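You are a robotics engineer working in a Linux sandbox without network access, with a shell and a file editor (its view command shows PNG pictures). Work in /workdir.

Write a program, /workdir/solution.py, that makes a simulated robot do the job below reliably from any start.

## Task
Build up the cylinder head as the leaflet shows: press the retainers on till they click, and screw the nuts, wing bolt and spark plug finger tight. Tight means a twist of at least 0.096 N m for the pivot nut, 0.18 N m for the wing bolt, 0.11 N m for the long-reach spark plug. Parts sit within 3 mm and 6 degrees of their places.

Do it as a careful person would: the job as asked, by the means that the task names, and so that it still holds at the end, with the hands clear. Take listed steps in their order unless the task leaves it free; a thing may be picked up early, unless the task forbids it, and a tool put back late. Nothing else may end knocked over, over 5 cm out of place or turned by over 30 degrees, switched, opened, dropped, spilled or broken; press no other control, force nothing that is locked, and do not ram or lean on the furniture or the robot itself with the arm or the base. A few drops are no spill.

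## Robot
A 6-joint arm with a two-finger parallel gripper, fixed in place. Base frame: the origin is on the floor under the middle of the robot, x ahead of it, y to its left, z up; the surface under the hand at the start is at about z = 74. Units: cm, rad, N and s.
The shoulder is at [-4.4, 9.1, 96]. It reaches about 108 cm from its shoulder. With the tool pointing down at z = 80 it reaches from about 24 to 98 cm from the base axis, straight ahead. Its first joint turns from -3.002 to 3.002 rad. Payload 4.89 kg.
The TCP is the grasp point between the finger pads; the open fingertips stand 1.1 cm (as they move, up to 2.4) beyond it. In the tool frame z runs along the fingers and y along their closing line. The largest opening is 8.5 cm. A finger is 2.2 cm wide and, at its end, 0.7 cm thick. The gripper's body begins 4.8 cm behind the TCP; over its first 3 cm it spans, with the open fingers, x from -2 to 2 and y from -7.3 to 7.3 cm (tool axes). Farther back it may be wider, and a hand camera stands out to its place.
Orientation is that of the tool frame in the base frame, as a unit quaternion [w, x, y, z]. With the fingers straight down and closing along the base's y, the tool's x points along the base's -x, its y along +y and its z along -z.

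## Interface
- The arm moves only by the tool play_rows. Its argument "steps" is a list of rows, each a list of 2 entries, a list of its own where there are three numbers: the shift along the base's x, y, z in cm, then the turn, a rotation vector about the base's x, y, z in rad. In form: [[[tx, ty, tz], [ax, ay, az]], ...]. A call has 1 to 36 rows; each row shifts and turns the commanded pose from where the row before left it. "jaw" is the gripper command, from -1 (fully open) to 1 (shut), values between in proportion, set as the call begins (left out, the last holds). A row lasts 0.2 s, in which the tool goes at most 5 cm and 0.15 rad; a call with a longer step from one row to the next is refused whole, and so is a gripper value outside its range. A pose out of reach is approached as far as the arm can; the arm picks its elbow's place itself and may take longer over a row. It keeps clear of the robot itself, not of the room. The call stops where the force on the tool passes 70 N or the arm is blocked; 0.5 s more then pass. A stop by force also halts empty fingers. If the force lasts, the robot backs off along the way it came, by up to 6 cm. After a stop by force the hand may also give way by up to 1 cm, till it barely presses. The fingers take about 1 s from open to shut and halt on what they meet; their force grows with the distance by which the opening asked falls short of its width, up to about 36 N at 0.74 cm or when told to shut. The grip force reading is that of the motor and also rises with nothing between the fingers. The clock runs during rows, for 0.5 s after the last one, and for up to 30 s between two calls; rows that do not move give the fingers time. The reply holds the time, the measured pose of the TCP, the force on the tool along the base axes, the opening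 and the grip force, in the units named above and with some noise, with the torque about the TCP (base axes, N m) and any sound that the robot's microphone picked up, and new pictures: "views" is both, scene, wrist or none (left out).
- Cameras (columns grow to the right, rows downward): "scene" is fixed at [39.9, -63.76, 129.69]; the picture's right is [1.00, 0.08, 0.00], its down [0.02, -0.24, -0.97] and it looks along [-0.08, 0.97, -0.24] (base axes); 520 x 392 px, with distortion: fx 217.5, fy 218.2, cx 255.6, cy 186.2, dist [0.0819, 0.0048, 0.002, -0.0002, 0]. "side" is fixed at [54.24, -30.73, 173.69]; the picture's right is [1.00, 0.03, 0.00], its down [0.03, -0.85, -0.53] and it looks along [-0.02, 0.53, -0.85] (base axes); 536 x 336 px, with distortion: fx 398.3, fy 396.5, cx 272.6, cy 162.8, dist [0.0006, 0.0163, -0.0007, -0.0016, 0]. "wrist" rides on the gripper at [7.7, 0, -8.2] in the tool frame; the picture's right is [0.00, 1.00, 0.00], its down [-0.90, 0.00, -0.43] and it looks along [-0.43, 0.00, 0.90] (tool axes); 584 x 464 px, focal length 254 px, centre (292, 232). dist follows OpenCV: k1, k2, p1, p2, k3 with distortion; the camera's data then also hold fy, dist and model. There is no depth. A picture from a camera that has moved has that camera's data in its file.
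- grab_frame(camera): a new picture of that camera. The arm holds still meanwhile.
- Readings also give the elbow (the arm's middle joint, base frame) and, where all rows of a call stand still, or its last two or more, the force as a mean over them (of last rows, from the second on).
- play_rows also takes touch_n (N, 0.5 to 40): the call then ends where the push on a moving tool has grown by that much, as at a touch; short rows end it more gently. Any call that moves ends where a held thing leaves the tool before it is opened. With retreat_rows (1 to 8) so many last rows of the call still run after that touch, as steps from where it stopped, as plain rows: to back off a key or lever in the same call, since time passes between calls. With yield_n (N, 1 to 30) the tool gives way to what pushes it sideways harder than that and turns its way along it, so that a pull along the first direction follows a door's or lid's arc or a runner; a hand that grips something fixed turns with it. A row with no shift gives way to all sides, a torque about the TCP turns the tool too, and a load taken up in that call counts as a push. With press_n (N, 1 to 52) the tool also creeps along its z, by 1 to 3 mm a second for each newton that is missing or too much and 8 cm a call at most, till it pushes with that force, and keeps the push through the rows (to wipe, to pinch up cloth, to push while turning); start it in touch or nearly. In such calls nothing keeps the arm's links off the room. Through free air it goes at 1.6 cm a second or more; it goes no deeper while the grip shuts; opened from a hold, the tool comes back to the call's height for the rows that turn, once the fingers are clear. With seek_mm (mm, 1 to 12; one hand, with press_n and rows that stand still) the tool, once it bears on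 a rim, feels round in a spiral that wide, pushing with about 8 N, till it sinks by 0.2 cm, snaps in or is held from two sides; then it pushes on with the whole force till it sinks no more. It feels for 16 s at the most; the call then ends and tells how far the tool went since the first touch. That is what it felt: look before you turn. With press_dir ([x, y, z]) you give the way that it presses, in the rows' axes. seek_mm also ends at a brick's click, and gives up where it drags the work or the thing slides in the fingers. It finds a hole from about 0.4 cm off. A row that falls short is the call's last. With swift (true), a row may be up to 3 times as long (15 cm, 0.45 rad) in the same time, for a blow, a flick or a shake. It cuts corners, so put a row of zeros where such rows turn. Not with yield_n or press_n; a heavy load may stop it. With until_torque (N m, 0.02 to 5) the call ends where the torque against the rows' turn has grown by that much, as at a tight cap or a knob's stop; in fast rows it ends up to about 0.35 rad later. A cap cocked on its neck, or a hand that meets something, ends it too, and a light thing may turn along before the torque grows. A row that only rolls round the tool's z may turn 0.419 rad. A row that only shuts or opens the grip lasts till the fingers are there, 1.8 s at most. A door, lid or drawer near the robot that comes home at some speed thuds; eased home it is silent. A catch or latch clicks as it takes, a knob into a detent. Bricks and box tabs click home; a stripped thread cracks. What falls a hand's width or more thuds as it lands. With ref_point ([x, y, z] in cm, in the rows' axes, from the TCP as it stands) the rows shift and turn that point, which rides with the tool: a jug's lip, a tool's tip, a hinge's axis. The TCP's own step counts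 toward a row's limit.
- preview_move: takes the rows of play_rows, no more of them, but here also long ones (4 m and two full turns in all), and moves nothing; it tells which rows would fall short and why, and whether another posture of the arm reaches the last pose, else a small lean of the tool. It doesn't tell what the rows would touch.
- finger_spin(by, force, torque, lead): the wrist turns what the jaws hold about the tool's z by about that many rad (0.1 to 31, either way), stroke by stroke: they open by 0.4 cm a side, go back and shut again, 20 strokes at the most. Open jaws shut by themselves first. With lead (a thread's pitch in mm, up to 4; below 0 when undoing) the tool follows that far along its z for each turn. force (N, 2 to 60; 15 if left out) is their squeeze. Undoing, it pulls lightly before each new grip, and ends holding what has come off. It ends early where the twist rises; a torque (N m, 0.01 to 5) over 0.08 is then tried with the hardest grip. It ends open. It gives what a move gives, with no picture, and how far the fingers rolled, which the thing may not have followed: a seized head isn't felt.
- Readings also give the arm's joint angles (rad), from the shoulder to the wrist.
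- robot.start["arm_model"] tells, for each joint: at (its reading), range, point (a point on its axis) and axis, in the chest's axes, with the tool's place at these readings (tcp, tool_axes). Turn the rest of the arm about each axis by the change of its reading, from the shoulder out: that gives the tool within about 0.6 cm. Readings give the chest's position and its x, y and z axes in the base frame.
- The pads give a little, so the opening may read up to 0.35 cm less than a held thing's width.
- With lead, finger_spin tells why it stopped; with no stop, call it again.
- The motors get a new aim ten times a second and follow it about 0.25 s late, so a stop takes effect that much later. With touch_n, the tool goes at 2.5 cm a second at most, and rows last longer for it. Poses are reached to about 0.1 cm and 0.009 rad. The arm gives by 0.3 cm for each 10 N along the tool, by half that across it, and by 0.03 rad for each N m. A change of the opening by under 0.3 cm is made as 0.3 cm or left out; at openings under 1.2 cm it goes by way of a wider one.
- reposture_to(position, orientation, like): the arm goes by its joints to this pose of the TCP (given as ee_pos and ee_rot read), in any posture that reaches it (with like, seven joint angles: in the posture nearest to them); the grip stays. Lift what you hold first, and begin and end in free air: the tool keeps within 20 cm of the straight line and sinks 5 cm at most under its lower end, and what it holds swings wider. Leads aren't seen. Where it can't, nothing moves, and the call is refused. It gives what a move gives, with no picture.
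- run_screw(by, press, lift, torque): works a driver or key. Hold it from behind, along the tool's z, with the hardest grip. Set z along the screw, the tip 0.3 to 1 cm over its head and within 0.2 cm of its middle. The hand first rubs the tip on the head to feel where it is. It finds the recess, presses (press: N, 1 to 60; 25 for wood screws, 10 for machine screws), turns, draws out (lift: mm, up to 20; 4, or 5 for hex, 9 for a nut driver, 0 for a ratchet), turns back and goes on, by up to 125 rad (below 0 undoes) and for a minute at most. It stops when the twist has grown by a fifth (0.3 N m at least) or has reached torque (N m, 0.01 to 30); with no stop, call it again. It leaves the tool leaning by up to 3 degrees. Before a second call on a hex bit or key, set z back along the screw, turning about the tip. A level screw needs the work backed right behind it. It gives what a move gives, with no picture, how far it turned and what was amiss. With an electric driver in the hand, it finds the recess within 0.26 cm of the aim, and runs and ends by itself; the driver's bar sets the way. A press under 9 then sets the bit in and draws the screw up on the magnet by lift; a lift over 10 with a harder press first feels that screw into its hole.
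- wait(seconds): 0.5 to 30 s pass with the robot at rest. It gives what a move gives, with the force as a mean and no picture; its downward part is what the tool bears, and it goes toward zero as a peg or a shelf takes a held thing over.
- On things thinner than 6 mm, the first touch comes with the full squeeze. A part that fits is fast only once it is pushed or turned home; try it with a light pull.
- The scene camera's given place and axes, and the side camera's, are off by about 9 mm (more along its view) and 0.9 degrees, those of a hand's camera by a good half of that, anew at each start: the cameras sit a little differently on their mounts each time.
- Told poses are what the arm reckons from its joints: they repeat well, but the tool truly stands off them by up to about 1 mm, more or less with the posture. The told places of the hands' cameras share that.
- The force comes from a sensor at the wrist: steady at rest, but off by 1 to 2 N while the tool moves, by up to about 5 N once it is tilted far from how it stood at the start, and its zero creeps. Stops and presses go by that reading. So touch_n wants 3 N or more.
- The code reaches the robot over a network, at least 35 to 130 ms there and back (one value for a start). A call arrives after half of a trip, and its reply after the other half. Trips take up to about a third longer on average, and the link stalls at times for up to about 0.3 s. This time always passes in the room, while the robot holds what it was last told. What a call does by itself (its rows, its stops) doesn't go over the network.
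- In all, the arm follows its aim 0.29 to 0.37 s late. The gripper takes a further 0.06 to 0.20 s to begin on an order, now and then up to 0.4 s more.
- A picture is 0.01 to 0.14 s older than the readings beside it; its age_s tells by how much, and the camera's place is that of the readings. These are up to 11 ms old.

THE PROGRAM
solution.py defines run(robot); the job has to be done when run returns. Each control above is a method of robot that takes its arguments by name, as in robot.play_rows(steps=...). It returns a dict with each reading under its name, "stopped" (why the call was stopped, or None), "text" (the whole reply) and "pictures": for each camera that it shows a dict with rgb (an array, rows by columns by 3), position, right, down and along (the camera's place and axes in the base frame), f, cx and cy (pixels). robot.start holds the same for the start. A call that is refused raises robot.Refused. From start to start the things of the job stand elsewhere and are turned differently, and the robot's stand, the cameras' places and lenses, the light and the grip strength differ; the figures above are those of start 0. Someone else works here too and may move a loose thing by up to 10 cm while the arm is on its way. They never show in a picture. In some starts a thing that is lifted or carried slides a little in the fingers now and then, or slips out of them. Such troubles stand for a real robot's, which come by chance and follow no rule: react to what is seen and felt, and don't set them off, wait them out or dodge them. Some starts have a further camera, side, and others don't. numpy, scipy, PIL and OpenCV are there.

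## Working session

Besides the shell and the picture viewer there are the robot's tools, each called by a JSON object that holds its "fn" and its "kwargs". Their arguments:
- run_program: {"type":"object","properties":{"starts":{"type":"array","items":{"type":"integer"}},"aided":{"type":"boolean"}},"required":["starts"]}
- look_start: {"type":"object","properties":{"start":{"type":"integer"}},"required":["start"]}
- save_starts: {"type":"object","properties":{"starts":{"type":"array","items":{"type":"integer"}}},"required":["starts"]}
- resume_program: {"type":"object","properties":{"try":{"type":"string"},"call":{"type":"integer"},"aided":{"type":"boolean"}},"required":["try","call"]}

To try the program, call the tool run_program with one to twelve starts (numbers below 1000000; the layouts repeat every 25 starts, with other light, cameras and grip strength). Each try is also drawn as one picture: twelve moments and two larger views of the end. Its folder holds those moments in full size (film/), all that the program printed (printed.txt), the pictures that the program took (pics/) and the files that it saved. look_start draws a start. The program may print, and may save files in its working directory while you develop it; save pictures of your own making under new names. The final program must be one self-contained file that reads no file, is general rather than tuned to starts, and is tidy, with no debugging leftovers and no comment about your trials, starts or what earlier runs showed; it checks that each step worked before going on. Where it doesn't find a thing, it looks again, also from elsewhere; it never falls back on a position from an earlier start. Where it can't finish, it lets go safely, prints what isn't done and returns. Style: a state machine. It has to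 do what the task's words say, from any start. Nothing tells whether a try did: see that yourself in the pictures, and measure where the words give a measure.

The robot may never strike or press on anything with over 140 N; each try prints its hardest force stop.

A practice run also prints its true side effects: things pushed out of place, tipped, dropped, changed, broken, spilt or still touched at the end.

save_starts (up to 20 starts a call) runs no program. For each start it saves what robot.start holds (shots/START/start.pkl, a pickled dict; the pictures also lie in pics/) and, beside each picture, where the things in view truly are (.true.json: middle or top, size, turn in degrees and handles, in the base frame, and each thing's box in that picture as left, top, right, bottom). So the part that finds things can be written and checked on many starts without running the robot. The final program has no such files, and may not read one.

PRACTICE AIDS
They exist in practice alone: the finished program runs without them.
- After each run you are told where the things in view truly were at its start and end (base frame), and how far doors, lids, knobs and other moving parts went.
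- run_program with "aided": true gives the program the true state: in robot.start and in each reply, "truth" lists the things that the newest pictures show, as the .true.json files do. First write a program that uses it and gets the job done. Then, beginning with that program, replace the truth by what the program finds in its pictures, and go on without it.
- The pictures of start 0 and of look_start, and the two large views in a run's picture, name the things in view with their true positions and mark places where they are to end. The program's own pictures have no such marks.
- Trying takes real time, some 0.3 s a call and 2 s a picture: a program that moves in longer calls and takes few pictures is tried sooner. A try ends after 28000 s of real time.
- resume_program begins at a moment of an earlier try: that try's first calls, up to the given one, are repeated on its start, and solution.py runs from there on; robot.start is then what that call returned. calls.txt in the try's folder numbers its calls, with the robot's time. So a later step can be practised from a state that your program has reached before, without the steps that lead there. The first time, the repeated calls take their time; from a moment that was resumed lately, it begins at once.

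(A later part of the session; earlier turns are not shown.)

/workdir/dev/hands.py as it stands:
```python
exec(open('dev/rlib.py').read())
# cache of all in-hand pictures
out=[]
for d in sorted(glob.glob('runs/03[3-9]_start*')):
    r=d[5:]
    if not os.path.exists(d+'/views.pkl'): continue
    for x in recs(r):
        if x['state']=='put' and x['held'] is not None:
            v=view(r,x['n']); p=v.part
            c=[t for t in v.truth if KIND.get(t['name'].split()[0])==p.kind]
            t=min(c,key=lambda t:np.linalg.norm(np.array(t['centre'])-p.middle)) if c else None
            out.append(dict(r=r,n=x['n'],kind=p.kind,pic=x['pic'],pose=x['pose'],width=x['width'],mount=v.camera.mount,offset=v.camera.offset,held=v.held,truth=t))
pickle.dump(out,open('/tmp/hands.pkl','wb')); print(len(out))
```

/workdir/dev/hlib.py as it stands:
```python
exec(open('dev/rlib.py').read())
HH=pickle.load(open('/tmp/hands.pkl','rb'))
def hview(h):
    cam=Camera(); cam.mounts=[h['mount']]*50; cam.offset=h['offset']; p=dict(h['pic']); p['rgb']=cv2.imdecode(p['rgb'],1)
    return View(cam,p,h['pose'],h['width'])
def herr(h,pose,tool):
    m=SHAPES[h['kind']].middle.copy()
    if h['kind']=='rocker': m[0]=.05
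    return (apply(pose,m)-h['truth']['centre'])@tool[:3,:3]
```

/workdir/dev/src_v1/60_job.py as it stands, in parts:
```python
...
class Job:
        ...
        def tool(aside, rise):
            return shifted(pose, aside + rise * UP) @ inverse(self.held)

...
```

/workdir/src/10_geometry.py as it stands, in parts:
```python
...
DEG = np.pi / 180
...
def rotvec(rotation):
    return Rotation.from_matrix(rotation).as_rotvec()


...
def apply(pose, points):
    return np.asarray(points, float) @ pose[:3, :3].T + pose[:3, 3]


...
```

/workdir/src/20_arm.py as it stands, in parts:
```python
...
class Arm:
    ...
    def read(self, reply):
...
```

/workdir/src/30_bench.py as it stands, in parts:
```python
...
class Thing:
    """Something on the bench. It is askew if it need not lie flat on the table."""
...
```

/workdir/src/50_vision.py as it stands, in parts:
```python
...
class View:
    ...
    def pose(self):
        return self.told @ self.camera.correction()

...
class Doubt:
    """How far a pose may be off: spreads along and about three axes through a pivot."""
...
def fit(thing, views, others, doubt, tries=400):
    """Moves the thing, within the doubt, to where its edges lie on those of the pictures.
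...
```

```bash
cd /workdir; grep -H "HAND bolt" runs/0[34]*/log.txt | sed 's/runs.//; s/.log.txt//' | cut -c1-190; grep -H "INS bolt" runs/0[34]*/log.txt | sed 's/runs.//; s/.log.txt//'; sed -n '/^class Doubt/,/^def tint/p' src/50_vision.py
```

```text
030_start5:HAND bolt change(0.04,0.04,-0.02) rot(-0.12,0.24,0.15) prior-err (-0.09,-0.02,0.12) tilt 0/5 err (-0.06,-0.00,0.11) tilt 0/5
030_start5:HAND bolt change(0.05,0.01,-0.06) rot(-0.06,0.59,0.07) prior-err (-0.02,-0.02,0.12) tilt 0/6 err (0.00,-0.02,0.11) tilt 1/6
030_start5:HAND bolt change(0.07,0.01,-0.09) rot(-0.06,0.91,0.08) prior-err (-0.05,0.02,0.10) tilt 0/7 err (-0.03,0.02,0.07) tilt 1/7
030_start5:HAND bolt change(0.06,-0.00,-0.07) rot(-0.02,0.76,0.03) prior-err (-0.01,-0.01,0.09) tilt 0/7 err (0.01,-0.02,0.07) tilt 1/7
030_start5:HAND bolt change(0.06,0.00,-0.08) rot(-0.04,0.79,0.05) prior-err (-0.01,0.01,0.09) tilt 0/8 err (0.01,0.01,0.06) tilt 1/8
030_start5:HAND bolt change(0.06,-0.01,-0.08) rot(-0.02,0.70,0.02) prior-err (-0.00,0.01,0.08) tilt 0/9 err (0.02,-0.00,0.05) tilt 1/9
030_start5:HAND bolt change(0.08,0.01,0.00) rot(-0.05,0.38,0.07) prior-err (-0.01,0.01,0.08) tilt 0/10 err (0.05,0.02,0.11) tilt 1/10
030_start5:HAND bolt change(0.03,0.02,0.06) rot(-0.06,-0.23,0.08) prior-err (0.04,0.02,0.21) tilt 0/10 err (0.08,0.03,0.25) tilt 1/10
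030_start5:HAND bolt change(-0.00,-0.01,0.03) rot(0.02,-0.23,-0.02) prior-err (0.14,0.09,0.23) tilt 0/12 err (0.15,0.08,0.25) tilt 0/12
030_start5:HAND bolt change(0.03,-0.00,-0.01) rot(0.00,0.19,-0.00) prior-err (0.06,0.02,0.26) tilt 0/14 err (0.08,0.02,0.26) tilt 0/14
030_start5:HAND bolt change(0.05,0.00,-0.05) rot(-0.05,0.54,0.06) prior-err (0.08,0.03,0.36) tilt 0/16 err (0.11,0.03,0.34) tilt 0/16
032_start200:HAND bolt change(-0.02,-0.07,0.00) rot(0.06,-0.05,-0.41) prior-err (0.16,0.05,-0.03) tilt 85/85 err (0.14,0.01,-0.04) tilt 85/85
032_start200:HAND bolt change(-0.20,0.00,-0.11) rot(-0.02,-0.13,0.02) prior-err (0.07,-0.01,-0.03) tilt 0/1 err (-0.13,-0.01,-0.14) tilt 0/1
032_start200:HAND bolt change(0.02,0.01,0.02) rot(-0.12,0.02,-0.02) prior-err (-0.31,0.04,-1.13) tilt 0/5 err (-0.29,0.03,-1.11) tilt 0/5
032_start203:HAND bolt change(0.01,0.03,-0.01) rot(0.00,-0.11,-0.12) prior-err (-0.14,-0.04,-0.04) tilt 85/85 err (-0.12,-0.02,-0.04) tilt 85/85
032_start203:HAND bolt change(0.04,-0.02,0.03) rot(0.08,-0.07,-0.07) prior-err (0.09,-0.00,0.03) tilt 1/1 err (0.13,-0.01,0.06) tilt 1/1
032_start208:HAND bolt change(-0.21,0.02,-0.08) rot(-0.07,-0.14,0.08) prior-err (0.29,-0.04,0.02) tilt 0/1 err (0.09,-0.03,-0.06) tilt 0/1
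032_start208:HAND bolt change(0.10,-0.11,0.04) rot(0.53,0.10,0.01) prior-err (-0.01,0.01,-0.42) tilt 0/1 err (0.09,-0.06,-0.38) tilt 0/1
032_start208:HAND bolt change(-0.01,-0.04,0.01) rot(0.24,-0.07,0.03) prior-err (0.30,-0.05,-0.95) tilt 0/1 err (0.29,-0.07,-0.95) tilt 0/1
032_start208:HAND bolt change(0.26,-0.01,0.03) rot(0.01,1.23,-0.00) prior-err (0.08,0.01,-1.06) tilt 0/0 err (0.24,0.00,-1.02) tilt 1/0
032_start209:HAND bolt change(-0.01,0.00,0.01) rot(0.01,0.08,-0.05) prior-err (0.17,-0.07,-0.06) tilt 85/85 err (0.16,-0.07,-0.04) tilt 85/85
032_start209:HAND bolt change(0.07,0.13,0.03) rot(-0.40,-0.03,0.43) prior-err (0.08,-0.01,-0.05) tilt 0/1 err (0.15,0.07,-0.02) tilt 1/1
032_start210:HAND bolt change(-0.01,0.02,-0.01) rot(-0.02,-0.06,0.03) prior-err (0.14,-0.02,0.12) tilt 0/1 err (0.13,-0.01,0.11) tilt 0/1
032_start213:HAND bolt change(0.02,0.14,-0.01) rot(-0.07,0.06,0.60) prior-err (0.15,-0.03,0.02) tilt 85/85 err (0.16,0.06,0.01) tilt 85/85
032_start213:HAND bolt change(-0.16,0.02,-0.04) rot(-0.07,-0.14,0.07) prior-err (0.19,-0.01,0.09) tilt 0/0 err (0.04,-0.00,0.04) tilt 0/0
032_start213:HAND bolt change(0.15,0.03,0.04) rot(-0.19,0.26,-0.04) prior-err (0.04,-0.03,-0.46) tilt 0/1 err (0.17,-0.02,-0.42) tilt 1/1
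032_start213:HAND bolt change(0.56,-0.02,0.05) rot(0.08,2.73,-0.01) prior-err (0.08,-0.02,-0.70) tilt 0/1 err (0.41,-0.04,-0.65) tilt 3/1
032_start213:HAND bolt change(0.54,0.03,0.05) rot(-0.18,2.28,-0.03) prior-err (0.28,-0.03,-0.69) tilt 0/1 err (0.62,-0.02,-0.62) tilt 2/1
032_start213:HAND bolt change(0.35,-0.06,-0.02) rot(0.25,2.03,-0.04) prior-err (0.44,0.02,-0.63) tilt 0/1 err (0.62,-0.02,-0.63) tilt 2/1
032_start213:HAND bolt change(0.05,-0.05,0.01) rot(0.25,0.18,-0.03) prior-err (0.33,-0.02,-0.54) tilt 0/2 err (0.36,-0.04,-0.53) tilt 0/2
032_start213:HAND bolt change(0.13,0.01,0.01) rot(-0.03,0.46,0.01) prior-err (0.15,-0.05,-0.53) tilt 0/4 err (0.24,-0.04,-0.51) tilt 0/4
032_start213:HAND bolt change(0.38,0.05,-0.05) rot(-0.27,2.25,0.03) prior-err (0.13,-0.11,-0.49) tilt 0/5 err (0.31,-0.09,-0.51) tilt 2/5
032_start213:HAND bolt change(-0.24,-0.04,0.06) rot(0.19,-1.73,-0.03) prior-err (0.33,0.00,-0.50) tilt 0/1 err (0.24,-0.02,-0.46) tilt 1/1
032_start214:HAND bolt change(-0.01,-0.00,-0.02) rot(0.01,-0.04,-0.07) prior-err (-0.06,-0.16,-0.04) tilt 85/85 err (-0.07,-0.17,-0.06) tilt 85/85
032_start214:HAND bolt change(-0.20,-0.01,-0.09) rot(0.02,-0.11,-0.02) prior-err (0.03,0.02,0.07) tilt 0/1 err (-0.17,0.01,-0.02) tilt 0/1
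032_start214:HAND bolt change(0.10,0.03,0.03) rot(-0.24,0.08,-0.06) prior-err (-0.08,0.01,-0.33) tilt 0/1 err (0.01,0.02,-0.29) tilt 0/1
032_start224:HAND bolt change(-0.24,-0.01,0.17) rot(0.06,-2.42,-0.04) prior-err (0.09,0.01,0.10) tilt 0/0 err (0.00,0.00,0.14) tilt 2/0
032_start224:HAND bolt change(0.58,-0.03,0.04) rot(0.15,2.97,0.01) prior-err (0.13,0.05,-0.64) tilt 0/0 err (0.46,0.03,-0.60) tilt 3/0
032_start224:HAND bolt change(0.10,0.03,0.02) rot(-0.10,0.47,0.01) prior-err (-0.08,-0.03,-1.22) tilt 0/4 err (-0.01,-0.01,-1.20) tilt 0/4
033_start302:HAND bolt change(0.04,-0.02,0.03) rot(-0.02,-0.08,0.13) prior-err (-0.09,0.03,-0.11) tilt 86/85 err (-0.05,0.02,-0.08) tilt 86/85
033_start302:HAND bolt change(-0.00,0.01,0.01) rot(-0.02,-0.02,0.02) prior-err (0.18,0.01,0.04) tilt 0/0 err (0.18,0.01,0.04) tilt 0/0
033_start306:HAND bolt change(0.07,0.10,0.03) rot(-0.38,-0.01,0.32) prior-err (0.06,-0.11,0.03) tilt 0/1 err (0.13,-0.05,0.07) tilt 1/1
033_start311:HAND bolt change(0.07,0.02,0.05) rot(-0.03,-0.02,0.02) prior-err (0.07,0.04,-0.01) tilt 0/0 err (0.14,0.05,0.03) tilt 0/0
033_start312:HAND bolt change(0.01,-0.04,0.00) rot(0.21,-0.05,-0.17) prior-err (0.15,0.00,0.06) tilt 0/1 err (0.17,-0.01,0.06) tilt 0/1
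033_start315:HAND bolt change(0.02,0.05,0.04) rot(-0.25,-0.09,0.28) prior-err (0.16,0.01,-0.02) tilt 0/1 err (0.19,0.03,0.02) tilt 0/1
033_start316:HAND bolt change(0.05,0.06,0.05) rot(-0.23,-0.03,0.20) prior-err (0.15,-0.07,0.05) tilt 0/1 err (0.20,-0.04,0.09) tilt 1/1
033_start317:HAND bolt change(0.04,0.02,0.02) rot(-0.05,-0.06,0.04) prior-err (0.10,-0.03,-0.06) tilt 0/0 err (0.14,-0.01,-0.04) tilt 0/0
033_start318:HAND bolt change(-0.22,-0.03,0.24) rot(0.10,-1.68,-0.10) prior-err (0.07,0.01,-0.01) tilt 0/1 err (-0.05,-0.01,0.13) tilt 2/1
033_start318:HAND bolt change(0.00,-0.01,0.03) rot(-0.04,-0.15,0.03) prior-err (-0.01,-0.08,-0.00) tilt 0/1 err (0.01,-0.09,0.03) tilt 0/1
033_start320:HAND bolt change(-0.27,0.01,0.24) rot(-0.08,-2.14,0.05) prior-err (0.15,-0.00,0.17) tilt 0/0 err (0.02,0.01,0.30) tilt 2/0
033_start321:HAND bolt change(0.02,-0.03,0.09) rot(0.01,0.33,0.09) prior-err (-0.13,0.05,-0.02) tilt 85/85 err (-0.11,0.03,0.04) tilt 85/85
033_start321:HAND bolt change(-0.02,-0.01,0.02) rot(-0.01,-0.10,0.01) prior-err (0.17,-0.15,0.02) tilt 0/0 err (0.15,-0.16,0.04) tilt 0/0
035_start500:HAND bolt change(0.00,0.11,0.00) rot(-0.05,-0.01,0.45) prior-err (0.18,-0.12,-0.02) tilt 85/85 err (0.18,-0.05,-0.01) tilt 85/85
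035_start500:HAND bolt change(0.00,-0.02,0.00) rot(0.01,0.03,-0.07) prior-err (0.15,0.06,-0.03) tilt 85/85 err (0.15,0.04,-0.02) tilt 85/85
035_start500:HAND bolt change(0.01,0.06,0.00) rot(-0.19,-0.00,0.16) prior-err (0.16,-0.13,0.04) tilt 0/1 err (0.17,-0.09,0.04) tilt 0/1
035_start503:HAND bolt change(-0.03,-0.03,-0.02) rot(-0.03,0.04,0.16) prior-err (-0.11,0.06,-0.01) tilt 85/85 err (-0.14,0.04,-0.03) tilt 85/85
035_start504:HAND bolt change(-0.05,0.13,0.32) rot(-0.01,0.58,-0.39) prior-err (-0.08,0.04,-0.11) tilt 85/85 err (-0.13,0.14,0.16) tilt 85/85
035_start504:HAND bolt change(0.01,-0.01,-0.00) rot(0.07,0.03,-0.06) prior-err (0.10,0.02,0.06) tilt 0/0 err (0.11,0.02,0.06) tilt 0/0
035_start508:HAND bolt change(0.01,-0.02,0.00) rot(-0.00,-0.01,0.11) prior-err (-0.08,0.02,-0.15) tilt 85/86 err (-0.07,0.01,-0.15) tilt 85/86
035_start508:HAND bolt change(-0.23,0.13,0.44) rot(-0.45,-0.67,0.41) prior-err (0.07,-0.07,-0.07) tilt 0/1 err (-0.11,0.01,0.32) tilt 1/1
040_start602:HAND bolt change(0.00,0.00,-0.01) rot(0.01,-0.05,-0.05) prior-err (-0.09,-0.10,-0.00) tilt 85/85 err (-0.09,-0.10,-0.01) tilt 85/85
040_start602:HAND bolt change(0.02,-0.02,0.02) rot(0.03,-0.02,-0.02) prior-err (0.15,0.06,0.02) tilt 0/1 err (0.17,0.04,0.04) tilt 0/1
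040_start610:HAND bolt change(0.01,-0.02,0.01) rot(0.06,-0.03,-0.05) prior-err (0.07,0.00,0.06) tilt 0/0 err (0.08,-0.01,0.06) tilt 0/0
040_start613:HAND bolt change(-0.14,0.05,0.43) rot(-0.20,-0.86,0.16) prior-err (0.04,-0.12,-0.08) tilt 0/1 err (-0.04,-0.10,0.30) tilt 1/1
040_start614:HAND bolt change(-0.02,-0.01,-0.02) rot(0.00,-0.01,0.04) prior-err (-0.06,0.03,-0.07) tilt 85/85 err (-0.09,0.02,-0.09) tilt 85/85
040_start614:HAND bolt change(-0.23,-0.03,-0.16) rot(0.04,-0.21,-0.05) prior-err (0.11,0.04,0.08) tilt 0/0 err (-0.11,0.02,-0.10) tilt 0/0
040_start614:HAND bolt change(0.02,0.05,0.02) rot(-0.27,-0.07,0.05) prior-err (0.05,-0.10,-0.03) tilt 0/1 err (0.07,-0.07,-0.00) tilt 0/1
040_start619:HAND bolt change(-0.02,-0.02,-0.01) rot(0.09,-0.02,-0.07) prior-err (0.16,0.05,-0.00) tilt 0/0 err (0.14,0.04,-0.02) tilt 0/0
040_start622:HAND bolt change(0.01,-0.00,0.01) rot(-0.01,0.01,0.05) prior-err (0.11,-0.00,-0.07) tilt 85/86 err (0.12,-0.01,-0.06) tilt 85/86
040_start622:HAND bolt change(-0.19,-0.02,-0.15) rot(0.06,-0.26,-0.05) prior-err (0.21,-0.00,0.09) tilt 0/0 err (0.04,-0.01,-0.08) tilt 0/0
040_start622:HAND bolt change(0.02,-0.03,0.00) rot(0.09,0.06,-0.01) prior-err (0.02,0.16,0.03) tilt 0/3 err (0.03,0.15,0.03) tilt 0/3
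040_start624:HAND bolt change(-0.07,-0.01,-0.03) rot(-0.02,0.09,0.05) prior-err (-0.09,-0.04,0.08) tilt 85/86 err (-0.17,-0.04,0.04) tilt 85/86
040_start624:HAND bolt change(0.00,-0.04,-0.00) rot(0.09,0.03,-0.07) prior-err (0.26,0.09,-0.09) tilt 0/0 err (0.26,0.06,-0.09) tilt 0/0
040_start624:HAND bolt change(0.08,-0.03,0.04) rot(0.06,0.11,0.01) prior-err (-0.06,0.11,0.02) tilt 0/1 err (0.01,0.09,0.07) tilt 1/1
041_start701:HAND bolt change(0.01,-0.01,0.00) rot(0.01,0.02,-0.05) prior-err (-0.05,-0.00,-0.08) tilt 85/85 err (-0.05,-0.02,-0.08) tilt 85/85
041_start701:HAND bolt change(-0.15,0.13,0.29) rot(-0.46,-0.33,0.40) prior-err (0.12,-0.10,-0.09) tilt 0/1 err (-0.01,-0.03,0.18) tilt 1/1
041_start703:HAND bolt change(0.03,0.01,0.01) rot(-0.00,-0.12,-0.02) prior-err (-0.08,0.06,-0.01) tilt 0/1 err (-0.05,0.07,0.00) tilt 0/1
041_start704:HAND bolt change(0.03,0.01,0.03) rot(-0.04,-0.03,0.04) prior-err (0.10,-0.03,-0.07) tilt 0/0 err (0.13,-0.02,-0.05) tilt 0/0
041_start723:HAND bolt change(-0.06,0.02,-0.05) rot(-0.02,-0.01,0.02) prior-err (0.16,0.03,0.11) tilt 0/0 err (0.09,0.05,0.06) tilt 0/0
042_start806:HAND bolt change(0.05,-0.03,0.03) rot(0.09,-0.02,-0.08) prior-err (0.12,-0.05,0.12) tilt 0/0 err (0.17,-0.06,0.16) tilt 0/0
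042_start811:HAND bolt change(0.00,0.04,0.01) rot(-0.11,-0.03,0.09) prior-err (0.06,0.01,0.04) tilt 0/0 err (0.07,0.03,0.05) tilt 0/0
046_start1000:HAND bolt change(0.02,0.06,0.02) rot(-0.02,-0.01,0.21) prior-err (0.06,-0.00,-0.02) tilt 85/85 err (0.08,0.04,0.00) tilt 85/85
046_start1000:HAND bolt change(0.04,-0.00,0.04) rot(0.05,-0.03,-0.04) prior-err (0.11,0.01,-0.01) tilt 0/1 err (0.16,0.01,0.03) tilt 0/1
046_start1001:HAND bolt change(0.01,0.01,0.02) rot(-0.01,0.01,0.05) prior-err (0.12,-0.02,-0.03) tilt 85/85 err (0.13,-0.01,-0.01) tilt 85/85
046_start1001:HAND bolt change(-0.17,0.02,-0.12) rot(-0.10,-0.37,0.09) prior-err (0.09,-0.00,0.04) tilt 0/0 err (-0.05,0.00,-0.11) tilt 1/0
046_start1001:HAND bolt change(0.04,0.01,0.02) rot(-0.06,0.00,-0.02) prior-err (-0.05,0.27,-0.06) tilt 0/4 err (-0.01,0.27,-0.03) tilt 0/4
046_start1001:HAND bolt change(0.02,0.02,0.02) rot(-0.05,-0.03,-0.02) prior-err (-0.21,0.37,0.01) tilt 0/5 err (-0.19,0.39,0.03) tilt 0/5
046_start1001:HAND bolt change(0.01,-0.01,0.02) rot(0.01,-0.04,0.00) prior-err (-0.61,0.38,0.16) tilt 1/11 err (-0.60,0.37,0.18) tilt 1/11
046_start1001:HAND bolt change(0.04,0.09,0.02) rot(-0.10,0.05,0.25) prior-err (-0.00,-0.08,0.19) tilt 85/88 err (0.04,-0.01,0.22) tilt 85/88
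046_start1001:HAND bolt change(0.03,0.10,0.02) rot(-0.27,-0.02,0.23) prior-err (0.10,0.02,0.02) tilt 0/1 err (0.13,0.09,0.05) tilt 1/1
046_start1003:HAND bolt change(-0.02,0.01,-0.02) rot(-0.01,0.00,-0.02) prior-err (-0.06,0.05,0.15) tilt 0/0 err (-0.08,0.06,0.13) tilt 0/0
046_start1004:HAND bolt change(0.06,-0.05,0.04) rot(0.22,0.02,-0.24) prior-err (0.05,0.06,-0.02) tilt 0/1 err (0.11,0.04,0.02) tilt 0/1
046_start1006:HAND bolt change(0.00,-0.02,0.00) rot(0.08,-0.02,-0.06) prior-err (0.12,0.00,0.11) tilt 1/0 err (0.12,-0.01,0.11) tilt 0/0
046_start1008:HAND bolt change(-0.15,0.01,-0.08) rot(0.01,-0.33,-0.02) prior-err (0.11,0.04,0.02) tilt 0/0 err (-0.02,0.05,-0.08) tilt 1/0
046_start1008:HAND bolt change(0.01,-0.05,-0.00) rot(0.23,0.05,-0.02) prior-err (0.01,0.11,0.09) tilt 0/1 err (0.02,0.08,0.09) tilt 0/1
046_start1010:HAND bolt change(0.01,0.02,0.01) rot(-0.00,-0.03,0.00) prior-err (0.06,-0.01,0.12) tilt 0/0 err (0.07,0.01,0.13) tilt 0/0
046_start1011:HAND bolt change(0.01,0.01,0.02) rot(-0.04,-0.04,0.04) prior-err (0.06,0.02,0.11) tilt 0/0 err (0.07,0.03,0.13) tilt 0/0
046_start1014:HAND bolt change(0.02,0.00,0.01) rot(0.00,-0.03,-0.04) prior-err (-0.10,-0.15,-0.10) tilt 85/85 err (-0.08,-0.15,-0.09) tilt 85/85
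046_start1014:HAND bolt change(-0.28,0.12,0.28) rot(-0.42,-2.45,0.34) prior-err (0.06,-0.14,0.06) tilt 0/1 err (-0.05,-0.06,0.21) tilt 3/1
046_start1015:HAND bolt change(-0.23,-0.11,0.32) rot(0.37,-2.56,-0.39) prior-err (0.04,0.08,0.13) tilt 0/2 err (-0.04,0.01,0.29) tilt 3/2
030_start5:INS bolt rack calls 87 d(0.31,0.18,3.70)
030_start5:INS bolt rack calls 87 d(0.22,0.24,3.66)
030_start5:INS bolt rack calls 87 d(0.33,0.18,3.45)
030_start5:INS bolt rack calls 41 d(-0.14,-0.22,-0.35)
032_start200:INS bolt table calls 4 d(0.04,0.06,-0.36)
032_start200:INS bolt rack calls 4 d(-0.00,0.02,0.08)
032_start200:INS bolt seat calls 28 d(0.26,0.26,-0.61)
032_start203:INS bolt table calls 4 d(-0.03,-0.00,-0.36)
032_start203:INS bolt seat calls 5 d(0.07,0.04,-0.06)
032_start208:INS bolt rack calls 4 d(-0.01,0.01,-0.02)
032_start208:INS bolt seat calls 47 d(0.03,0.05,2.72)
032_start208:INS bolt seat calls 45 d(0.12,-0.18,4.36)
032_start208:INS bolt seat calls 42 d(0.22,0.10,1.82)
032_start209:INS bolt table calls 4 d(-0.05,-0.00,-0.26)
032_start209:INS bolt seat calls 9 d(-0.04,0.05,-0.10)
032_start210:INS bolt seat calls 5 d(0.07,-0.09,-0.03)
032_start213:INS bolt table calls 4 d(-0.00,0.00,-0.31)
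032_start213:INS bolt rack calls 4 d(0.03,0.08,0.04)
032_start213:INS bolt seat calls 45 d(0.02,0.02,3.27)
032_start213:INS bolt seat calls 44 d(-0.02,-0.08,2.70)
032_start213:INS bolt seat calls 51 d(-0.23,-0.08,2.45)
032_start213:INS bolt seat calls 51 d(-0.22,-0.08,2.32)
032_start213:INS bolt seat calls 42 d(-0.03,-0.02,3.35)
032_start213:INS bolt seat calls 40 d(0.05,-0.01,3.41)
032_start213:INS bolt seat calls 43 d(-0.22,-0.10,2.25)
032_start213:INS bolt seat calls 17 d(-0.02,-0.06,0.33)
032_start214:INS bolt table calls 4 d(-0.09,-0.02,-0.37)
032_start214:INS bolt rack calls 4 d(-0.00,-0.06,0.05)
032_start214:INS bolt seat calls 5 d(-0.05,-0.08,0.28)
032_start224:INS bolt rack calls 28 d(0.24,0.14,-0.12)
032_start224:INS bolt seat calls 51 d(0.12,0.08,2.79)
032_start224:INS bolt seat calls 34 d(0.35,-0.01,1.31)
033_start302:INS bolt table calls 4 d(-0.01,0.06,-0.39)
033_start302:INS bolt seat calls 5 d(0.07,0.08,-0.13)
033_start306:INS bolt seat calls 5 d(0.12,0.12,-0.05)
033_start311:INS bolt seat calls 5 d(0.13,0.10,-0.09)
033_start312:INS bolt seat calls 5 d(-0.07,-0.08,-0.14)
033_start315:INS bolt seat calls 5 d(0.08,0.09,-0.13)
033_start316:INS bolt seat calls 5 d(0.00,0.04,-0.17)
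033_start317:INS bolt seat calls 5 d(-0.02,0.09,-0.12)
033_start318:INS bolt rack calls 28 d(0.34,0.08,-0.14)
033_start318:INS bolt seat calls 5 d(0.02,-0.15,-0.07)
033_start320:INS bolt seat calls 5 d(0.03,0.05,-0.01)
033_start321:INS bolt table calls 4 d(-0.02,-0.02,-0.46)
033_start321:INS bolt seat calls 5 d(-0.06,0.05,-0.09)
035_start500:INS bolt table calls 4 d(0.01,0.05,-0.11)
035_start500:INS bolt table calls 4 d(-0.01,0.01,-0.10)
035_start500:INS bolt seat calls 5 d(-0.00,-0.01,-0.64)
035_start503:INS bolt table calls 4 d(0.03,0.01,0.09)
035_start504:INS bolt table calls 4 d(0.03,-0.04,-0.33)
035_start504:INS bolt seat calls 5 d(0.18,-0.02,-0.11)
035_start508:INS bolt table calls 4 d(-0.09,-0.03,0.05)
035_start508:INS bolt seat calls 5 d(0.06,-0.06,-0.23)
040_start602:INS bolt table calls 4 d(-0.02,-0.08,-0.01)
040_start602:INS bolt seat calls 5 d(-0.01,0.04,-0.13)
040_start610:INS bolt seat calls 5 d(0.01,-0.01,-0.12)
040_start613:INS bolt seat calls 5 d(0.16,0.01,-0.24)
040_start614:INS bolt table calls 4 d(0.08,0.01,-0.09)
040_start614:INS bolt rack calls 4 d(0.06,0.00,0.10)
040_start614:INS bolt seat calls 5 d(-0.02,0.03,0.02)
040_start619:INS bolt seat calls 5 d(-0.03,-0.05,-0.12)
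040_start622:INS bolt table calls 4 d(-0.00,-0.03,-0.08)
040_start622:INS bolt rack calls 4 d(0.05,-0.03,0.05)
040_start622:INS bolt seat calls 9 d(-0.18,-0.05,-0.02)
040_start624:INS bolt table calls 4 d(0.02,-0.03,-0.09)
040_start624:INS bolt rack calls 8 d(-0.10,-0.01,-0.13)
040_start624:INS bolt seat calls 5 d(-0.13,-0.05,-0.04)
041_start701:INS bolt table calls 4 d(-0.00,0.00,-0.04)
041_start701:INS bolt seat calls 5 d(0.02,-0.03,-0.22)
041_start703:INS bolt seat calls 5 d(-0.03,-0.01,-0.06)
041_start704:INS bolt seat calls 5 d(0.03,-0.08,-0.13)
041_start723:INS bolt seat calls 5 d(-0.02,0.00,-0.16)
042_start806:INS bolt seat calls 5 d(0.10,0.05,-0.09)
042_start811:INS bolt seat calls 5 d(-0.13,-0.07,-0.07)
046_start1000:INS bolt table calls 4 d(0.00,-0.04,-0.10)
046_start1000:INS bolt seat calls 5 d(-0.16,0.11,0.23)
046_start1001:INS bolt table calls 4 d(-0.03,0.05,-0.14)
046_start1001:INS bolt rack calls 4 d(-0.02,-0.02,0.11)
046_start1001:INS bolt seat calls 53 d(0.51,-0.28,7.87)
046_start1001:INS bolt seat calls 53 d(0.45,-0.22,7.75)
046_start1001:INS bolt rack calls 20 d(-0.11,-0.09,-0.57)
046_start1001:INS bolt table calls 4 d(0.02,-0.01,0.34)
046_start1001:INS bolt seat calls 5 d(0.03,-0.07,-0.10)
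046_start1003:INS bolt seat calls 5 d(-0.09,0.11,0.05)
046_start1004:INS bolt seat calls 5 d(0.11,-0.02,-0.09)
046_start1006:INS bolt seat calls 5 d(-0.12,0.01,-0.02)
046_start1008:INS bolt rack calls 4 d(-0.03,-0.01,0.07)
046_start1008:INS bolt seat calls 5 d(-0.07,-0.08,0.09)
046_start1010:INS bolt seat calls 5 d(0.06,-0.10,-0.06)
046_start1011:INS bolt seat calls 5 d(-0.01,0.05,-0.09)
046_start1014:INS bolt table calls 4 d(-0.02,0.07,-0.16)
046_start1014:INS bolt seat calls 13 d(0.08,-0.12,-0.19)
046_start1015:INS bolt seat calls 13 d(-0.12,-0.20,-0.15)
class Doubt:
    """How far a pose may be off: spreads along and about three axes through a pivot."""

    def __init__(self, pose, pivot, shift, turn, axes=np.eye(3)):
        self.pose, self.pivot = pose, pivot
        self.shifts, self.turns = axes * np.asarray(shift, float), axes * np.asarray(turn, float)

    def poses(self, amounts):
        """The poses that are off by so many spreads, six numbers to a row."""
        turn = Rotation.from_rotvec(amounts[:, 3:] @ self.turns.T).as_matrix()
        poses = np.tile(np.eye(4), (len(amounts), 1, 1))
        poses[:, :3, :3] = turn @ self.pose[:3, :3]
        poses[:, :3, 3] = self.pivot + turn @ (self.pose[:3, 3] - self.pivot) + amounts[:, :3] @ self.shifts.T
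        return poses


def outlines(thing, views, others):
    found = [Outline(thing, view, others) for view in views]
    return [outline for outline in found if len(outline.points) >= 8]


def likeness(seen, poses):
    """For each pose, how well the views show the outlines there: 0 by chance, 1 at best."""
    if not seen:
        return np.zeros(len(poses))
    return np.average(np.hstack([outline.agreement(poses) for outline in seen]), 1,
                      np.hstack([outline.weights for outline in seen]))


def fit(thing, views, others, doubt, tries=400):
    """Moves the thing, within the doubt, to where its edges lie on those of the pictures.
    Gives its likeness there."""
    amounts, scatter = np.zeros(6), 1.0
    random = np.random.default_rng(0)
    for _ in range(3):
        thing.pose = doubt.poses(amounts[None])[0]
        seen = outlines(thing, views, others)
        if not seen:
            return 0.0
        trials = amounts + np.vstack([np.zeros(6), scatter * random.normal(size=(tries, 6))])
        amounts = trials[np.argmax(likeness(seen, doubt.poses(trials)) - 0.003 * (trials ** 2).sum(1))]
        scatter *= 0.4
    for reach in (3.0, 2.0, 1.5, 1.5):
        thing.pose = doubt.poses(amounts[None])[0]
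        seen = outlines(thing, views, others)
        if not seen:
            return 0.0
        targets, weights = np.hstack([outline.nearest_edges(thing.pose, reach) for outline in seen])
        for _ in range(3):
            poses = doubt.poses(amounts + np.vstack([np.zeros(6), 0.01 * np.eye(6)]))
            places = np.hstack([(outline.view.project(apply_each(poses, outline.points)) * outline.normals).sum(-1)
                                for outline in seen])
            error, slopes = targets - places[0], (places[1:] - places[0]) / 0.01
            weighted = slopes * weights / (1 + (error / (0.35 * reach)) ** 2)
            amounts = amounts + np.linalg.solve(weighted @ slopes.T + 4 * np.eye(6), weighted @ error - 4 * amounts)
    thing.pose = doubt.poses(amounts[None])[0]
    return likeness(seen, thing.pose[None])[0]


def calibrate(camera, views):
    """Finds how the camera truly sits from spots that several views share. Gives the table's height."""
    features = [view.features() for view in views]
    pairs = []
    for (a, (rays_a, keys_a)), (b, (rays_b, keys_b)) in itertools.combinations(zip(views, features), 2):
        if 4 < gap(a.told, b.told) < 45 and min(len(rays_a), len(rays_b)) > 2:
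            pairs += [(a.told, rays_a[best.queryIdx], b.told, rays_b[best.trainIdx])
                      for best, second in cv2.BFMatcher().knnMatch(keys_a, keys_b, k=2)
                      if best.distance < 0.72 * second.distance]
    if len(pairs) < 40:
        return None
    told_a, rays_a, told_b, rays_b = map(np.array, zip(*pairs))
    axes = camera.mount[:3, :3]
    *across_tool, along_tool = axes @ camera.offset[:3]

    def widened(free):
        """The whole offset; its part along the tool does not show in pictures and stays as it is."""
        return np.r_[np.r_[free[:2], along_tool] @ axes, free[2:]]

    def sights(offset):
        a, b = told_a @ camera.correction(offset), told_b @ camera.correction(offset)
        return (a[:, :3, 3], np.einsum("nij,nj->ni", a[:, :3, :3], rays_a),
                b[:, :3, 3], np.einsum("nij,nj->ni", b[:, :3, :3], rays_b))

    def misses(offset):
        eye_a, a, eye_b, b = sights(offset)
        across_a, across_b = np.cross(unit(eye_b - eye_a), a), np.cross(unit(eye_b - eye_a), b)
        miss = (across_a * b).sum(1) / np.sqrt((across_a ** 2 + across_b ** 2).sum(1) + 1e-6)
        return np.r_[views[0].focal * miss, offset * np.repeat([0.6, 30], 3)]

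    free = np.r_[across_tool, camera.offset[3:]]
    for scale in (4, 1.5, 0.5):
        free = least_squares(lambda free: misses(widened(free)), free, loss="cauchy", f_scale=scale,
                             x_scale=[1, 1, 0.02, 0.02, 0.02]).x
    camera.offset = widened(free)
    eye_a, a, eye_b, b = sights(camera.offset)
    normal = np.cross(a, b)
    good = (abs(misses(camera.offset)[:-6]) < 1) & (np.linalg.norm(normal, axis=1) > 0.15)
    ranges = (np.cross(eye_b - eye_a, b) * normal).sum(1)[good] / (normal ** 2).sum(1)[good]
    heights = eye_a[good, 2] + ranges * a[good, 2]
    if len(heights) < 20:
        return None
    support = np.exp(-((heights[:, None] - heights) / 0.25) ** 2).sum(1)
    return float(np.median(heights[abs(heights - heights[support.argmax()]) < 0.3]))
```

```bash
cd /workdir; sed -i "s/'runs\/03\[3-9\]_start\*'/'runs\/0[34][0-9]_start*'/; s/if not os.path.exists(d+'\/views.pkl'): continue/if not os.path.exists(d+'\/views.pkl') or int(r[:3])<33: continue/" dev/hands.py; time python dev/hands.py; cat > dev/hb.py <<'E'
exec(open('dev/hlib.py').read())
B=[h for h in HH if h['kind']=='bolt' and h['truth'] and h['truth']['tilt']<20 and h['held'][2,2]<-0.95]
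print(len(B))
for h in B:
    v=hview(h); start=v.tool@h['held']; axes=v.tool[:3,:3]; point=apply(start,(0,0,9.3))
    out='%s#%d t%.0f prior %s'%(h['r'][-8:],h['n'],h['truth']['tilt'],herr(h,start,v.tool)[:2])
    for turn in ((0.006,0.008,0.006),(0.04,0.008,0.006),(0.04,0.04,0.006)):
        t=Thing('bolt',start); l=fit(t,[v],[],Doubt(start,point,(0.07,0.04,0.07),turn,axes),800)
        out+=' | %.2f %s %s'%(l,herr(h,t.pose,v.tool)[:2],(rotvec(t.pose[:3,:3]@start[:3,:3].T)@axes/DEG)[:2].round(1))
    print(out)
E
python dev/hb.py
```

```text
841
8
start318#554 t1 prior [-0.01 -0.05] | 0.57 [ 0.01 -0.06] [-0.  -0.1] | 0.57 [ 0.01 -0.06] [-0.1 -0.1] | 0.56 [ 0.   -0.06] [-0.1 -0.3]
start614#675 t1 prior [ 0.08 -0.14] | 0.56 [ 0.1  -0.11] [-0.3 -0.1] | 0.57 [ 0.1 -0.1] [-0.8 -0.1] | 0.57 [ 0.07 -0.1 ] [-0.8 -0.5]
start622#562 t3 prior [0.04 0.16] | 0.26 [0.06 0.13] [0.1 0.1] | 0.52 [ 0.03 -0.07] [ 2.6 -0.1] | 0.52 [ 0.02 -0.07] [ 2.6 -0.4]
start624#722 t1 prior [-0.07  0.07] | 0.55 [0.01 0.05] [0.1 0.1] | 0.55 [0.01 0.05] [0.1 0.1] | 0.52 [0.14 0.03] [0.3 1.8]
tart1001#610 t4 prior [-0.06  0.28] | 0.27 [-0.02  0.29] [-0.1  0. ] | 0.55 [-0.03  0.03] [ 3.3 -0.1] | 0.56 [-0.04  0.03] [ 3.3 -0.3]
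tart1001#665 t5 prior [-0.23  0.38] | 0.33 [-0.21  0.4 ] [-0. -0.] | 0.48 [-0.21  0.11] [3.5 0. ] | 0.57 [-0.05  0.11] [3.6 2.3]
tart1001#720 t11 prior [-0.64  0.4 ] | 0.31 [-0.62  0.39] [ 0. -0.] | 0.41 [-0.63  0.08] [4. 0.] | 0.50 [-0.44  0.07] [4.2 2.6]
tart1008#563 t1 prior [0.   0.16] | 0.57 [0.01 0.13] [0.2 0. ] | 0.58 [0.   0.12] [0.6 0. ] | 0.58 [0.01 0.12] [0.6 0. ]
real	0m34.388s
user	0m31.887s
sys	0m2.169s
```

```bash
cd /workdir; cat > dev/hb.py <<'E'
exec(open('dev/hlib.py').read())
B=[h for h in HH if h['kind']=='bolt' and h['truth'] and h['truth']['tilt']<20]
print(len(B))
for h in B:
    v=hview(h); start=v.tool@h['held']; axes=v.tool[:3,:3]; wing=h['width']>2; point=apply(start,(0,0,9.3 if wing else 5.7))
    P=np.eye(4); P[:3,:3]=start[:3,:3]
    out='%s#%d w%.1f t%.0f sl%.0f prior %s'%(h['r'][-8:],h['n'],h['width'],h['truth']['tilt'],np.degrees(np.arccos(-h['held'][2,2])),herr(h,start,v.tool))
    ax2=np.array([np.cross(axes[:,1],start[:3,2]),axes[:,1],start[:3,2]]).T
    for A,turn in ((axes,(0.006,0.008,0.006)),(ax2,(0.04,0.008,0.006)),(axes,(0.03,0.008,0.03))):
        t=Thing('bolt',start); l=fit(t,[v],[],Doubt(start,point,(0.07,0.04,0.07),turn,A),800)
        out+=' | %.2f %s %s'%(l,herr(h,t.pose,v.tool),(rotvec(t.pose[:3,:3]@start[:3,:3].T)@ax2/DEG)[:2].round(1))
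    print(out)
E
python dev/hb.py
```

```text
45
start302#539 w3.6 t0 sl40 prior [0.19 0.01 0.08] | 0.58 [0.2  0.02 0.08] [ 0. -0.] | 0.58 [0.19 0.02 0.08] [ 0. -0.] | 0.58 [0.2  0.02 0.08] [ 0. -0.]
start306#528 w3.6 t1 sl40 prior [ 0.09 -0.12 -0.  ] | 0.47 [ 0.14 -0.06  0.03] [0.3 0. ] | 0.48 [ 0.14 -0.05  0.03] [ 0.8 -0. ] | 0.48 [ 0.14 -0.05  0.03] [ 0.8 -0. ]
start311#480 w3.6 t0 sl40 prior [0.06 0.03 0.01] | 0.51 [0.11 0.04 0.04] [ 0. -0.] | 0.51 [0.11 0.04 0.04] [ 0.1 -0. ] | 0.51 [0.11 0.04 0.04] [ 0.1 -0. ]
start312#554 w3.6 t1 sl40 prior [ 0.2  -0.02  0.02] | 0.46 [ 0.21 -0.03  0.03] [-0.2 -0. ] | 0.49 [ 0.21 -0.05  0.03] [-0.7 -0. ] | 0.49 [ 0.21 -0.05  0.03] [-0.6 -0. ]
start315#522 w3.6 t1 sl47 prior [ 0.15 -0.02  0.  ] | 0.54 [ 0.18 -0.01  0.02] [ 0.3 -0. ] | 0.56 [ 0.18 -0.    0.02] [ 0.6 -0. ] | 0.56 [ 0.18 -0.    0.02] [ 0.6 -0. ]
start316#554 w3.6 t1 sl40 prior [ 0.21 -0.11  0.01] | 0.57 [ 0.25 -0.08  0.05] [ 0.2 -0. ] | 0.58 [ 0.25 -0.08  0.05] [ 0.5 -0. ] | 0.58 [ 0.25 -0.08  0.05] [ 0.5 -0. ]
start317#640 w3.6 t0 sl40 prior [ 0.1  -0.03 -0.05] | 0.49 [ 0.13 -0.02 -0.03] [ 0. -0.] | 0.49 [ 0.13 -0.01 -0.03] [ 0.1 -0. ] | 0.49 [ 0.13 -0.01 -0.03] [ 0.1 -0. ]
start318#513 w0.6 t1 sl47 prior [ 0.09  0.02 -0.02] | 0.42 [ 0.1   0.   -0.01] [-0.1 -0. ] | 0.42 [0.1  0.01 0.  ] [-0.3 -0. ] | 0.42 [ 0.1   0.01 -0.  ] [-0.3 -0. ]
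start318#554 w3.6 t1 sl3 prior [-0.01 -0.05 -0.01] | 0.57 [ 0.01 -0.06  0.02] [ 0.  -0.1] | 0.57 [ 0.01 -0.06  0.02] [ 0.1 -0.1] | 0.57 [ 0.01 -0.06  0.02] [ 0.1 -0.1]
start320#644 w3.6 t0 sl40 prior [ 0.1  -0.01  0.17] | 0.50 [ 0.1  -0.    0.17] [ 0. -0.] | 0.50 [ 0.11 -0.    0.18] [ 0.1 -0. ] | 0.50 [ 0.11 -0.    0.18] [ 0.1 -0. ]
start321#535 w3.6 t0 sl40 prior [ 0.16 -0.15  0.05] | 0.58 [ 0.15 -0.16  0.05] [ 0. -0.] | 0.58 [ 0.15 -0.16  0.05] [ 0. -0.] | 0.58 [ 0.15 -0.16  0.05] [ 0. -0.]
start500#1495 w3.6 t1 sl40 prior [ 0.15 -0.16  0.05] | 0.46 [ 0.16 -0.12  0.05] [ 0.2 -0. ] | 0.48 [ 0.16 -0.11  0.05] [ 1. -0.] | 0.48 [ 0.16 -0.11  0.05] [ 0.9 -0. ]
start504#1350 w3.6 t0 sl40 prior [0.15 0.08 0.04] | 0.60 [0.16 0.08 0.04] [-0.1  0. ] | 0.61 [0.16 0.07 0.04] [-0.2  0. ] | 0.61 [0.16 0.07 0.04] [-0.2  0. ]
start508#997 w3.6 t1 sl40 prior [ 0.08 -0.03 -0.09] | 0.50 [ 0.12  0.04 -0.06] [ 0.4 -0. ] | 0.53 [ 0.12  0.05 -0.06] [ 1. -0.] | 0.52 [ 0.12  0.05 -0.06] [ 1. -0.]
start602#559 w3.6 t1 sl40 prior [ 0.19  0.01 -0.01] | 0.49 [ 0.21 -0.01  0.  ] [-0. -0.] | 0.49 [ 0.2  -0.01  0.  ] [-0.2 -0. ] | 0.49 [ 0.2  -0.01  0.  ] [-0.1 -0. ]
start610#526 w3.6 t0 sl40 prior [ 0.07 -0.03  0.01] | 0.53 [ 0.08 -0.04  0.02] [-0.1 -0. ] | 0.54 [ 0.08 -0.05  0.02] [-0.2 -0. ] | 0.54 [ 0.08 -0.05  0.02] [-0.2 -0. ]
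start613#520 w3.6 t1 sl40 prior [ 0.02 -0.15 -0.05] | 0.45 [ 0.11 -0.12  0.02] [ 0.2 -0. ] | 0.47 [-0.01 -0.12 -0.04] [ 0.4 -0.1] | 0.46 [ 0.11 -0.12  0.02] [ 0.4 -0. ]
start614#658 w0.6 t0 sl48 prior [0.13 0.   0.11] | 0.48 [ 0.12 -0.02  0.1 ] [-0. -0.] | 0.48 [ 0.12 -0.01  0.1 ] [-0.1 -0. ] | 0.48 [ 0.12 -0.01  0.1 ] [-0.1 -0. ]
start614#675 w3.6 t1 sl0 prior [ 0.08 -0.14 -0.03] | 0.56 [ 0.1  -0.11 -0.01] [ 0.3 -0.1] | 0.57 [ 0.1  -0.1  -0.01] [ 0.8 -0.1] | 0.57 [ 0.1  -0.1  -0.01] [ 0.7 -0.1]
start619#562 w3.5 t0 sl40 prior [ 0.19  0.01 -0.03] | 0.51 [ 0.18 -0.   -0.04] [-0.1 -0. ] | 0.52 [ 0.18 -0.01 -0.04] [-0.4 -0. ] | 0.52 [ 0.18 -0.01 -0.04] [-0.3 -0. ]
start622#545 w0.6 t0 sl40 prior [ 0.22 -0.03  0.08] | 0.46 [ 0.22 -0.04  0.07] [-0.1  0. ] | 0.45 [ 0.22 -0.03  0.08] [-0.2  0. ] | 0.45 [ 0.22 -0.03  0.08] [-0.2  0. ]
start622#562 w3.6 t3 sl0 prior [0.04 0.16 0.03] | 0.26 [0.06 0.13 0.03] [-0.1  0.1] | 0.52 [ 0.03 -0.07  0.02] [-2.6 -0.1] | 0.53 [ 0.03 -0.07  0.02] [-2.5 -0.1]
start624#701 w0.6 t0 sl40 prior [ 0.25  0.06 -0.09] | 0.55 [ 0.26  0.03 -0.08] [-0.1  0. ] | 0.51 [ 0.26  0.05 -0.09] [-0.8  0.1] | 0.52 [ 0.26  0.04 -0.09] [-0.6  0. ]
start624#722 w3.6 t1 sl3 prior [-0.07  0.07  0.03] | 0.55 [0.01 0.05 0.07] [-0.1  0.1] | 0.54 [0.01 0.05 0.07] [-0.1  0.1] | 0.55 [0.01 0.05 0.07] [-0.1  0.1]
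start701#1264 w3.6 t1 sl40 prior [ 0.13 -0.08 -0.06] | 0.50 [ 0.15 -0.02 -0.04] [0.4 0. ] | 0.52 [ 0.15 -0.01 -0.03] [ 0.9 -0. ] | 0.52 [ 0.15 -0.01 -0.03] [ 0.9 -0. ]
start703#997 w3.6 t1 sl47 prior [-0.07  0.07 -0.03] | 0.61 [-0.04  0.08 -0.01] [ 0.  -0.1] | 0.57 [-0.04  0.16 -0.01] [ 1.  -0.1] | 0.58 [-0.04  0.13 -0.01] [ 0.5 -0.1]
start704#896 w3.6 t0 sl47 prior [ 0.13 -0.01 -0.08] | 0.57 [ 0.16 -0.   -0.06] [ 0.1 -0. ] | 0.57 [ 0.16  0.   -0.06] [ 0.1 -0. ] | 0.57 [ 0.16  0.   -0.06] [ 0.1 -0. ]
start723#1111 w3.6 t0 sl40 prior [0.22 0.02 0.08] | 0.52 [0.15 0.04 0.04] [ 0. -0.] | 0.52 [0.16 0.04 0.04] [ 0.1 -0. ] | 0.52 [0.16 0.04 0.04] [ 0.1 -0. ]
start806#882 w3.6 t0 sl40 prior [ 0.13 -0.03  0.12] | 0.47 [ 0.18 -0.05  0.15] [-0.1 -0. ] | 0.48 [ 0.18 -0.05  0.15] [-0.4 -0. ] | 0.48 [ 0.18 -0.05  0.15] [-0.3 -0. ]
start811#643 w3.6 t0 sl40 prior [0.09 0.03 0.02] | 0.52 [0.1  0.06 0.03] [ 0.1 -0. ] | 0.51 [0.09 0.06 0.03] [ 0.3 -0. ] | 0.51 [0.1  0.06 0.03] [ 0.3 -0. ]
tart1000#733 w3.5 t1 sl40 prior [ 0.16  0.03 -0.01] | 0.46 [0.21 0.03 0.03] [-0.1 -0. ] | 0.46 [0.21 0.02 0.03] [-0.2 -0. ] | 0.46 [0.21 0.02 0.03] [-0.2 -0. ]
tart1001#593 w0.6 t0 sl40 prior [ 0.09 -0.02  0.05] | 0.44 [ 0.09 -0.01  0.05] [ 0.1 -0. ] | 0.44 [ 0.08 -0.03  0.04] [ 0.4 -0. ] | 0.43 [ 0.08 -0.03  0.04] [ 0.3 -0. ]
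tart1001#610 w3.6 t4 sl2 prior [-0.06  0.28 -0.06] | 0.27 [-0.02  0.29 -0.03] [0.1 0. ] | 0.55 [-0.02  0.03 -0.03] [-3.3 -0.1] | 0.56 [-0.02  0.03 -0.03] [-3.2 -0.1]
tart1001#665 w3.5 t5 sl2 prior [-0.23  0.38 -0.  ] | 0.33 [-0.21  0.4   0.02] [ 0. -0.] | 0.48 [-0.21  0.11 -0.  ] [-3.5  0. ] | 0.48 [-0.21  0.11 -0.  ] [-3.5  0. ]
tart1001#720 w3.5 t11 sl2 prior [-0.64  0.4   0.14] | 0.31 [-0.62  0.39  0.16] [-0. -0.] | 0.41 [-0.63  0.08  0.13] [-4.  0.] | 0.41 [-0.63  0.08  0.13] [-3.9  0. ]
tart1001#827 w3.6 t1 sl40 prior [0.12 0.01 0.05] | 0.44 [0.15 0.08 0.08] [ 0.3 -0. ] | 0.45 [0.15 0.1  0.07] [0.9 0. ] | 0.45 [0.15 0.1  0.07] [0.9 0. ]
tart1003#526 w3.6 t0 sl47 prior [-0.02  0.06  0.16] | 0.61 [-0.04  0.06  0.14] [0. 0.] | 0.61 [-0.04  0.07  0.14] [0.1 0. ] | 0.61 [-0.04  0.07  0.14] [0. 0.]
tart1004#548 w3.6 t1 sl47 prior [0.03 0.05 0.01] | 0.64 [0.08 0.03 0.05] [-0.3  0. ] | 0.65 [0.08 0.02 0.05] [-0.7  0. ] | 0.65 [0.08 0.02 0.05] [-0.7  0. ]
tart1006#609 w3.6 t0 sl40 prior [0.08 0.04 0.11] | 0.51 [0.09 0.03 0.11] [-0.1 -0. ] | 0.51 [0.09 0.02 0.11] [-0.2 -0. ] | 0.51 [0.09 0.02 0.11] [-0.2 -0. ]
tart1008#546 w0.6 t0 sl47 prior [0.11 0.05 0.02] | 0.44 [ 0.11  0.06 -0.  ] [0. 0.] | 0.44 [0.12 0.06 0.02] [0. 0.] | 0.44 [0.12 0.06 0.01] [0. 0.]
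tart1008#563 w3.6 t1 sl0 prior [0.   0.16 0.07] | 0.57 [0.01 0.13 0.07] [-0.2  0. ] | 0.58 [0.   0.12 0.07] [-0.6  0. ] | 0.58 [0.   0.12 0.07] [-0.5  0. ]
tart1010#534 w3.6 t0 sl40 prior [ 0.12 -0.02  0.09] | 0.52 [0.13 0.   0.1 ] [-0. -0.] | 0.52 [0.13 0.   0.1 ] [-0. -0.] | 0.52 [0.13 0.   0.1 ] [-0. -0.]
tart1011#519 w3.5 t0 sl40 prior [0.05 0.03 0.13] | 0.52 [0.07 0.03 0.14] [ 0.1 -0. ] | 0.52 [0.07 0.03 0.14] [ 0.1 -0. ] | 0.52 [0.07 0.03 0.14] [ 0.1 -0. ]
tart1014#688 w3.6 t1 sl41 prior [ 0.05 -0.12  0.04] | 0.35 [ 0.08 -0.09  0.06] [ 0.1 -0. ] | 0.47 [ 0.08 -0.01  0.07] [ 1.5 -0. ] | 0.47 [ 0.08 -0.01  0.07] [ 1.4 -0. ]
tart1015#609 w3.6 t2 sl47 prior [0.06 0.09 0.11] | 0.45 [0.11 0.05 0.14] [-0.3 -0. ] | 0.52 [ 0.11 -0.    0.15] [-1.2 -0. ] | 0.52 [ 0.11 -0.    0.15] [-1.2 -0. ]
```

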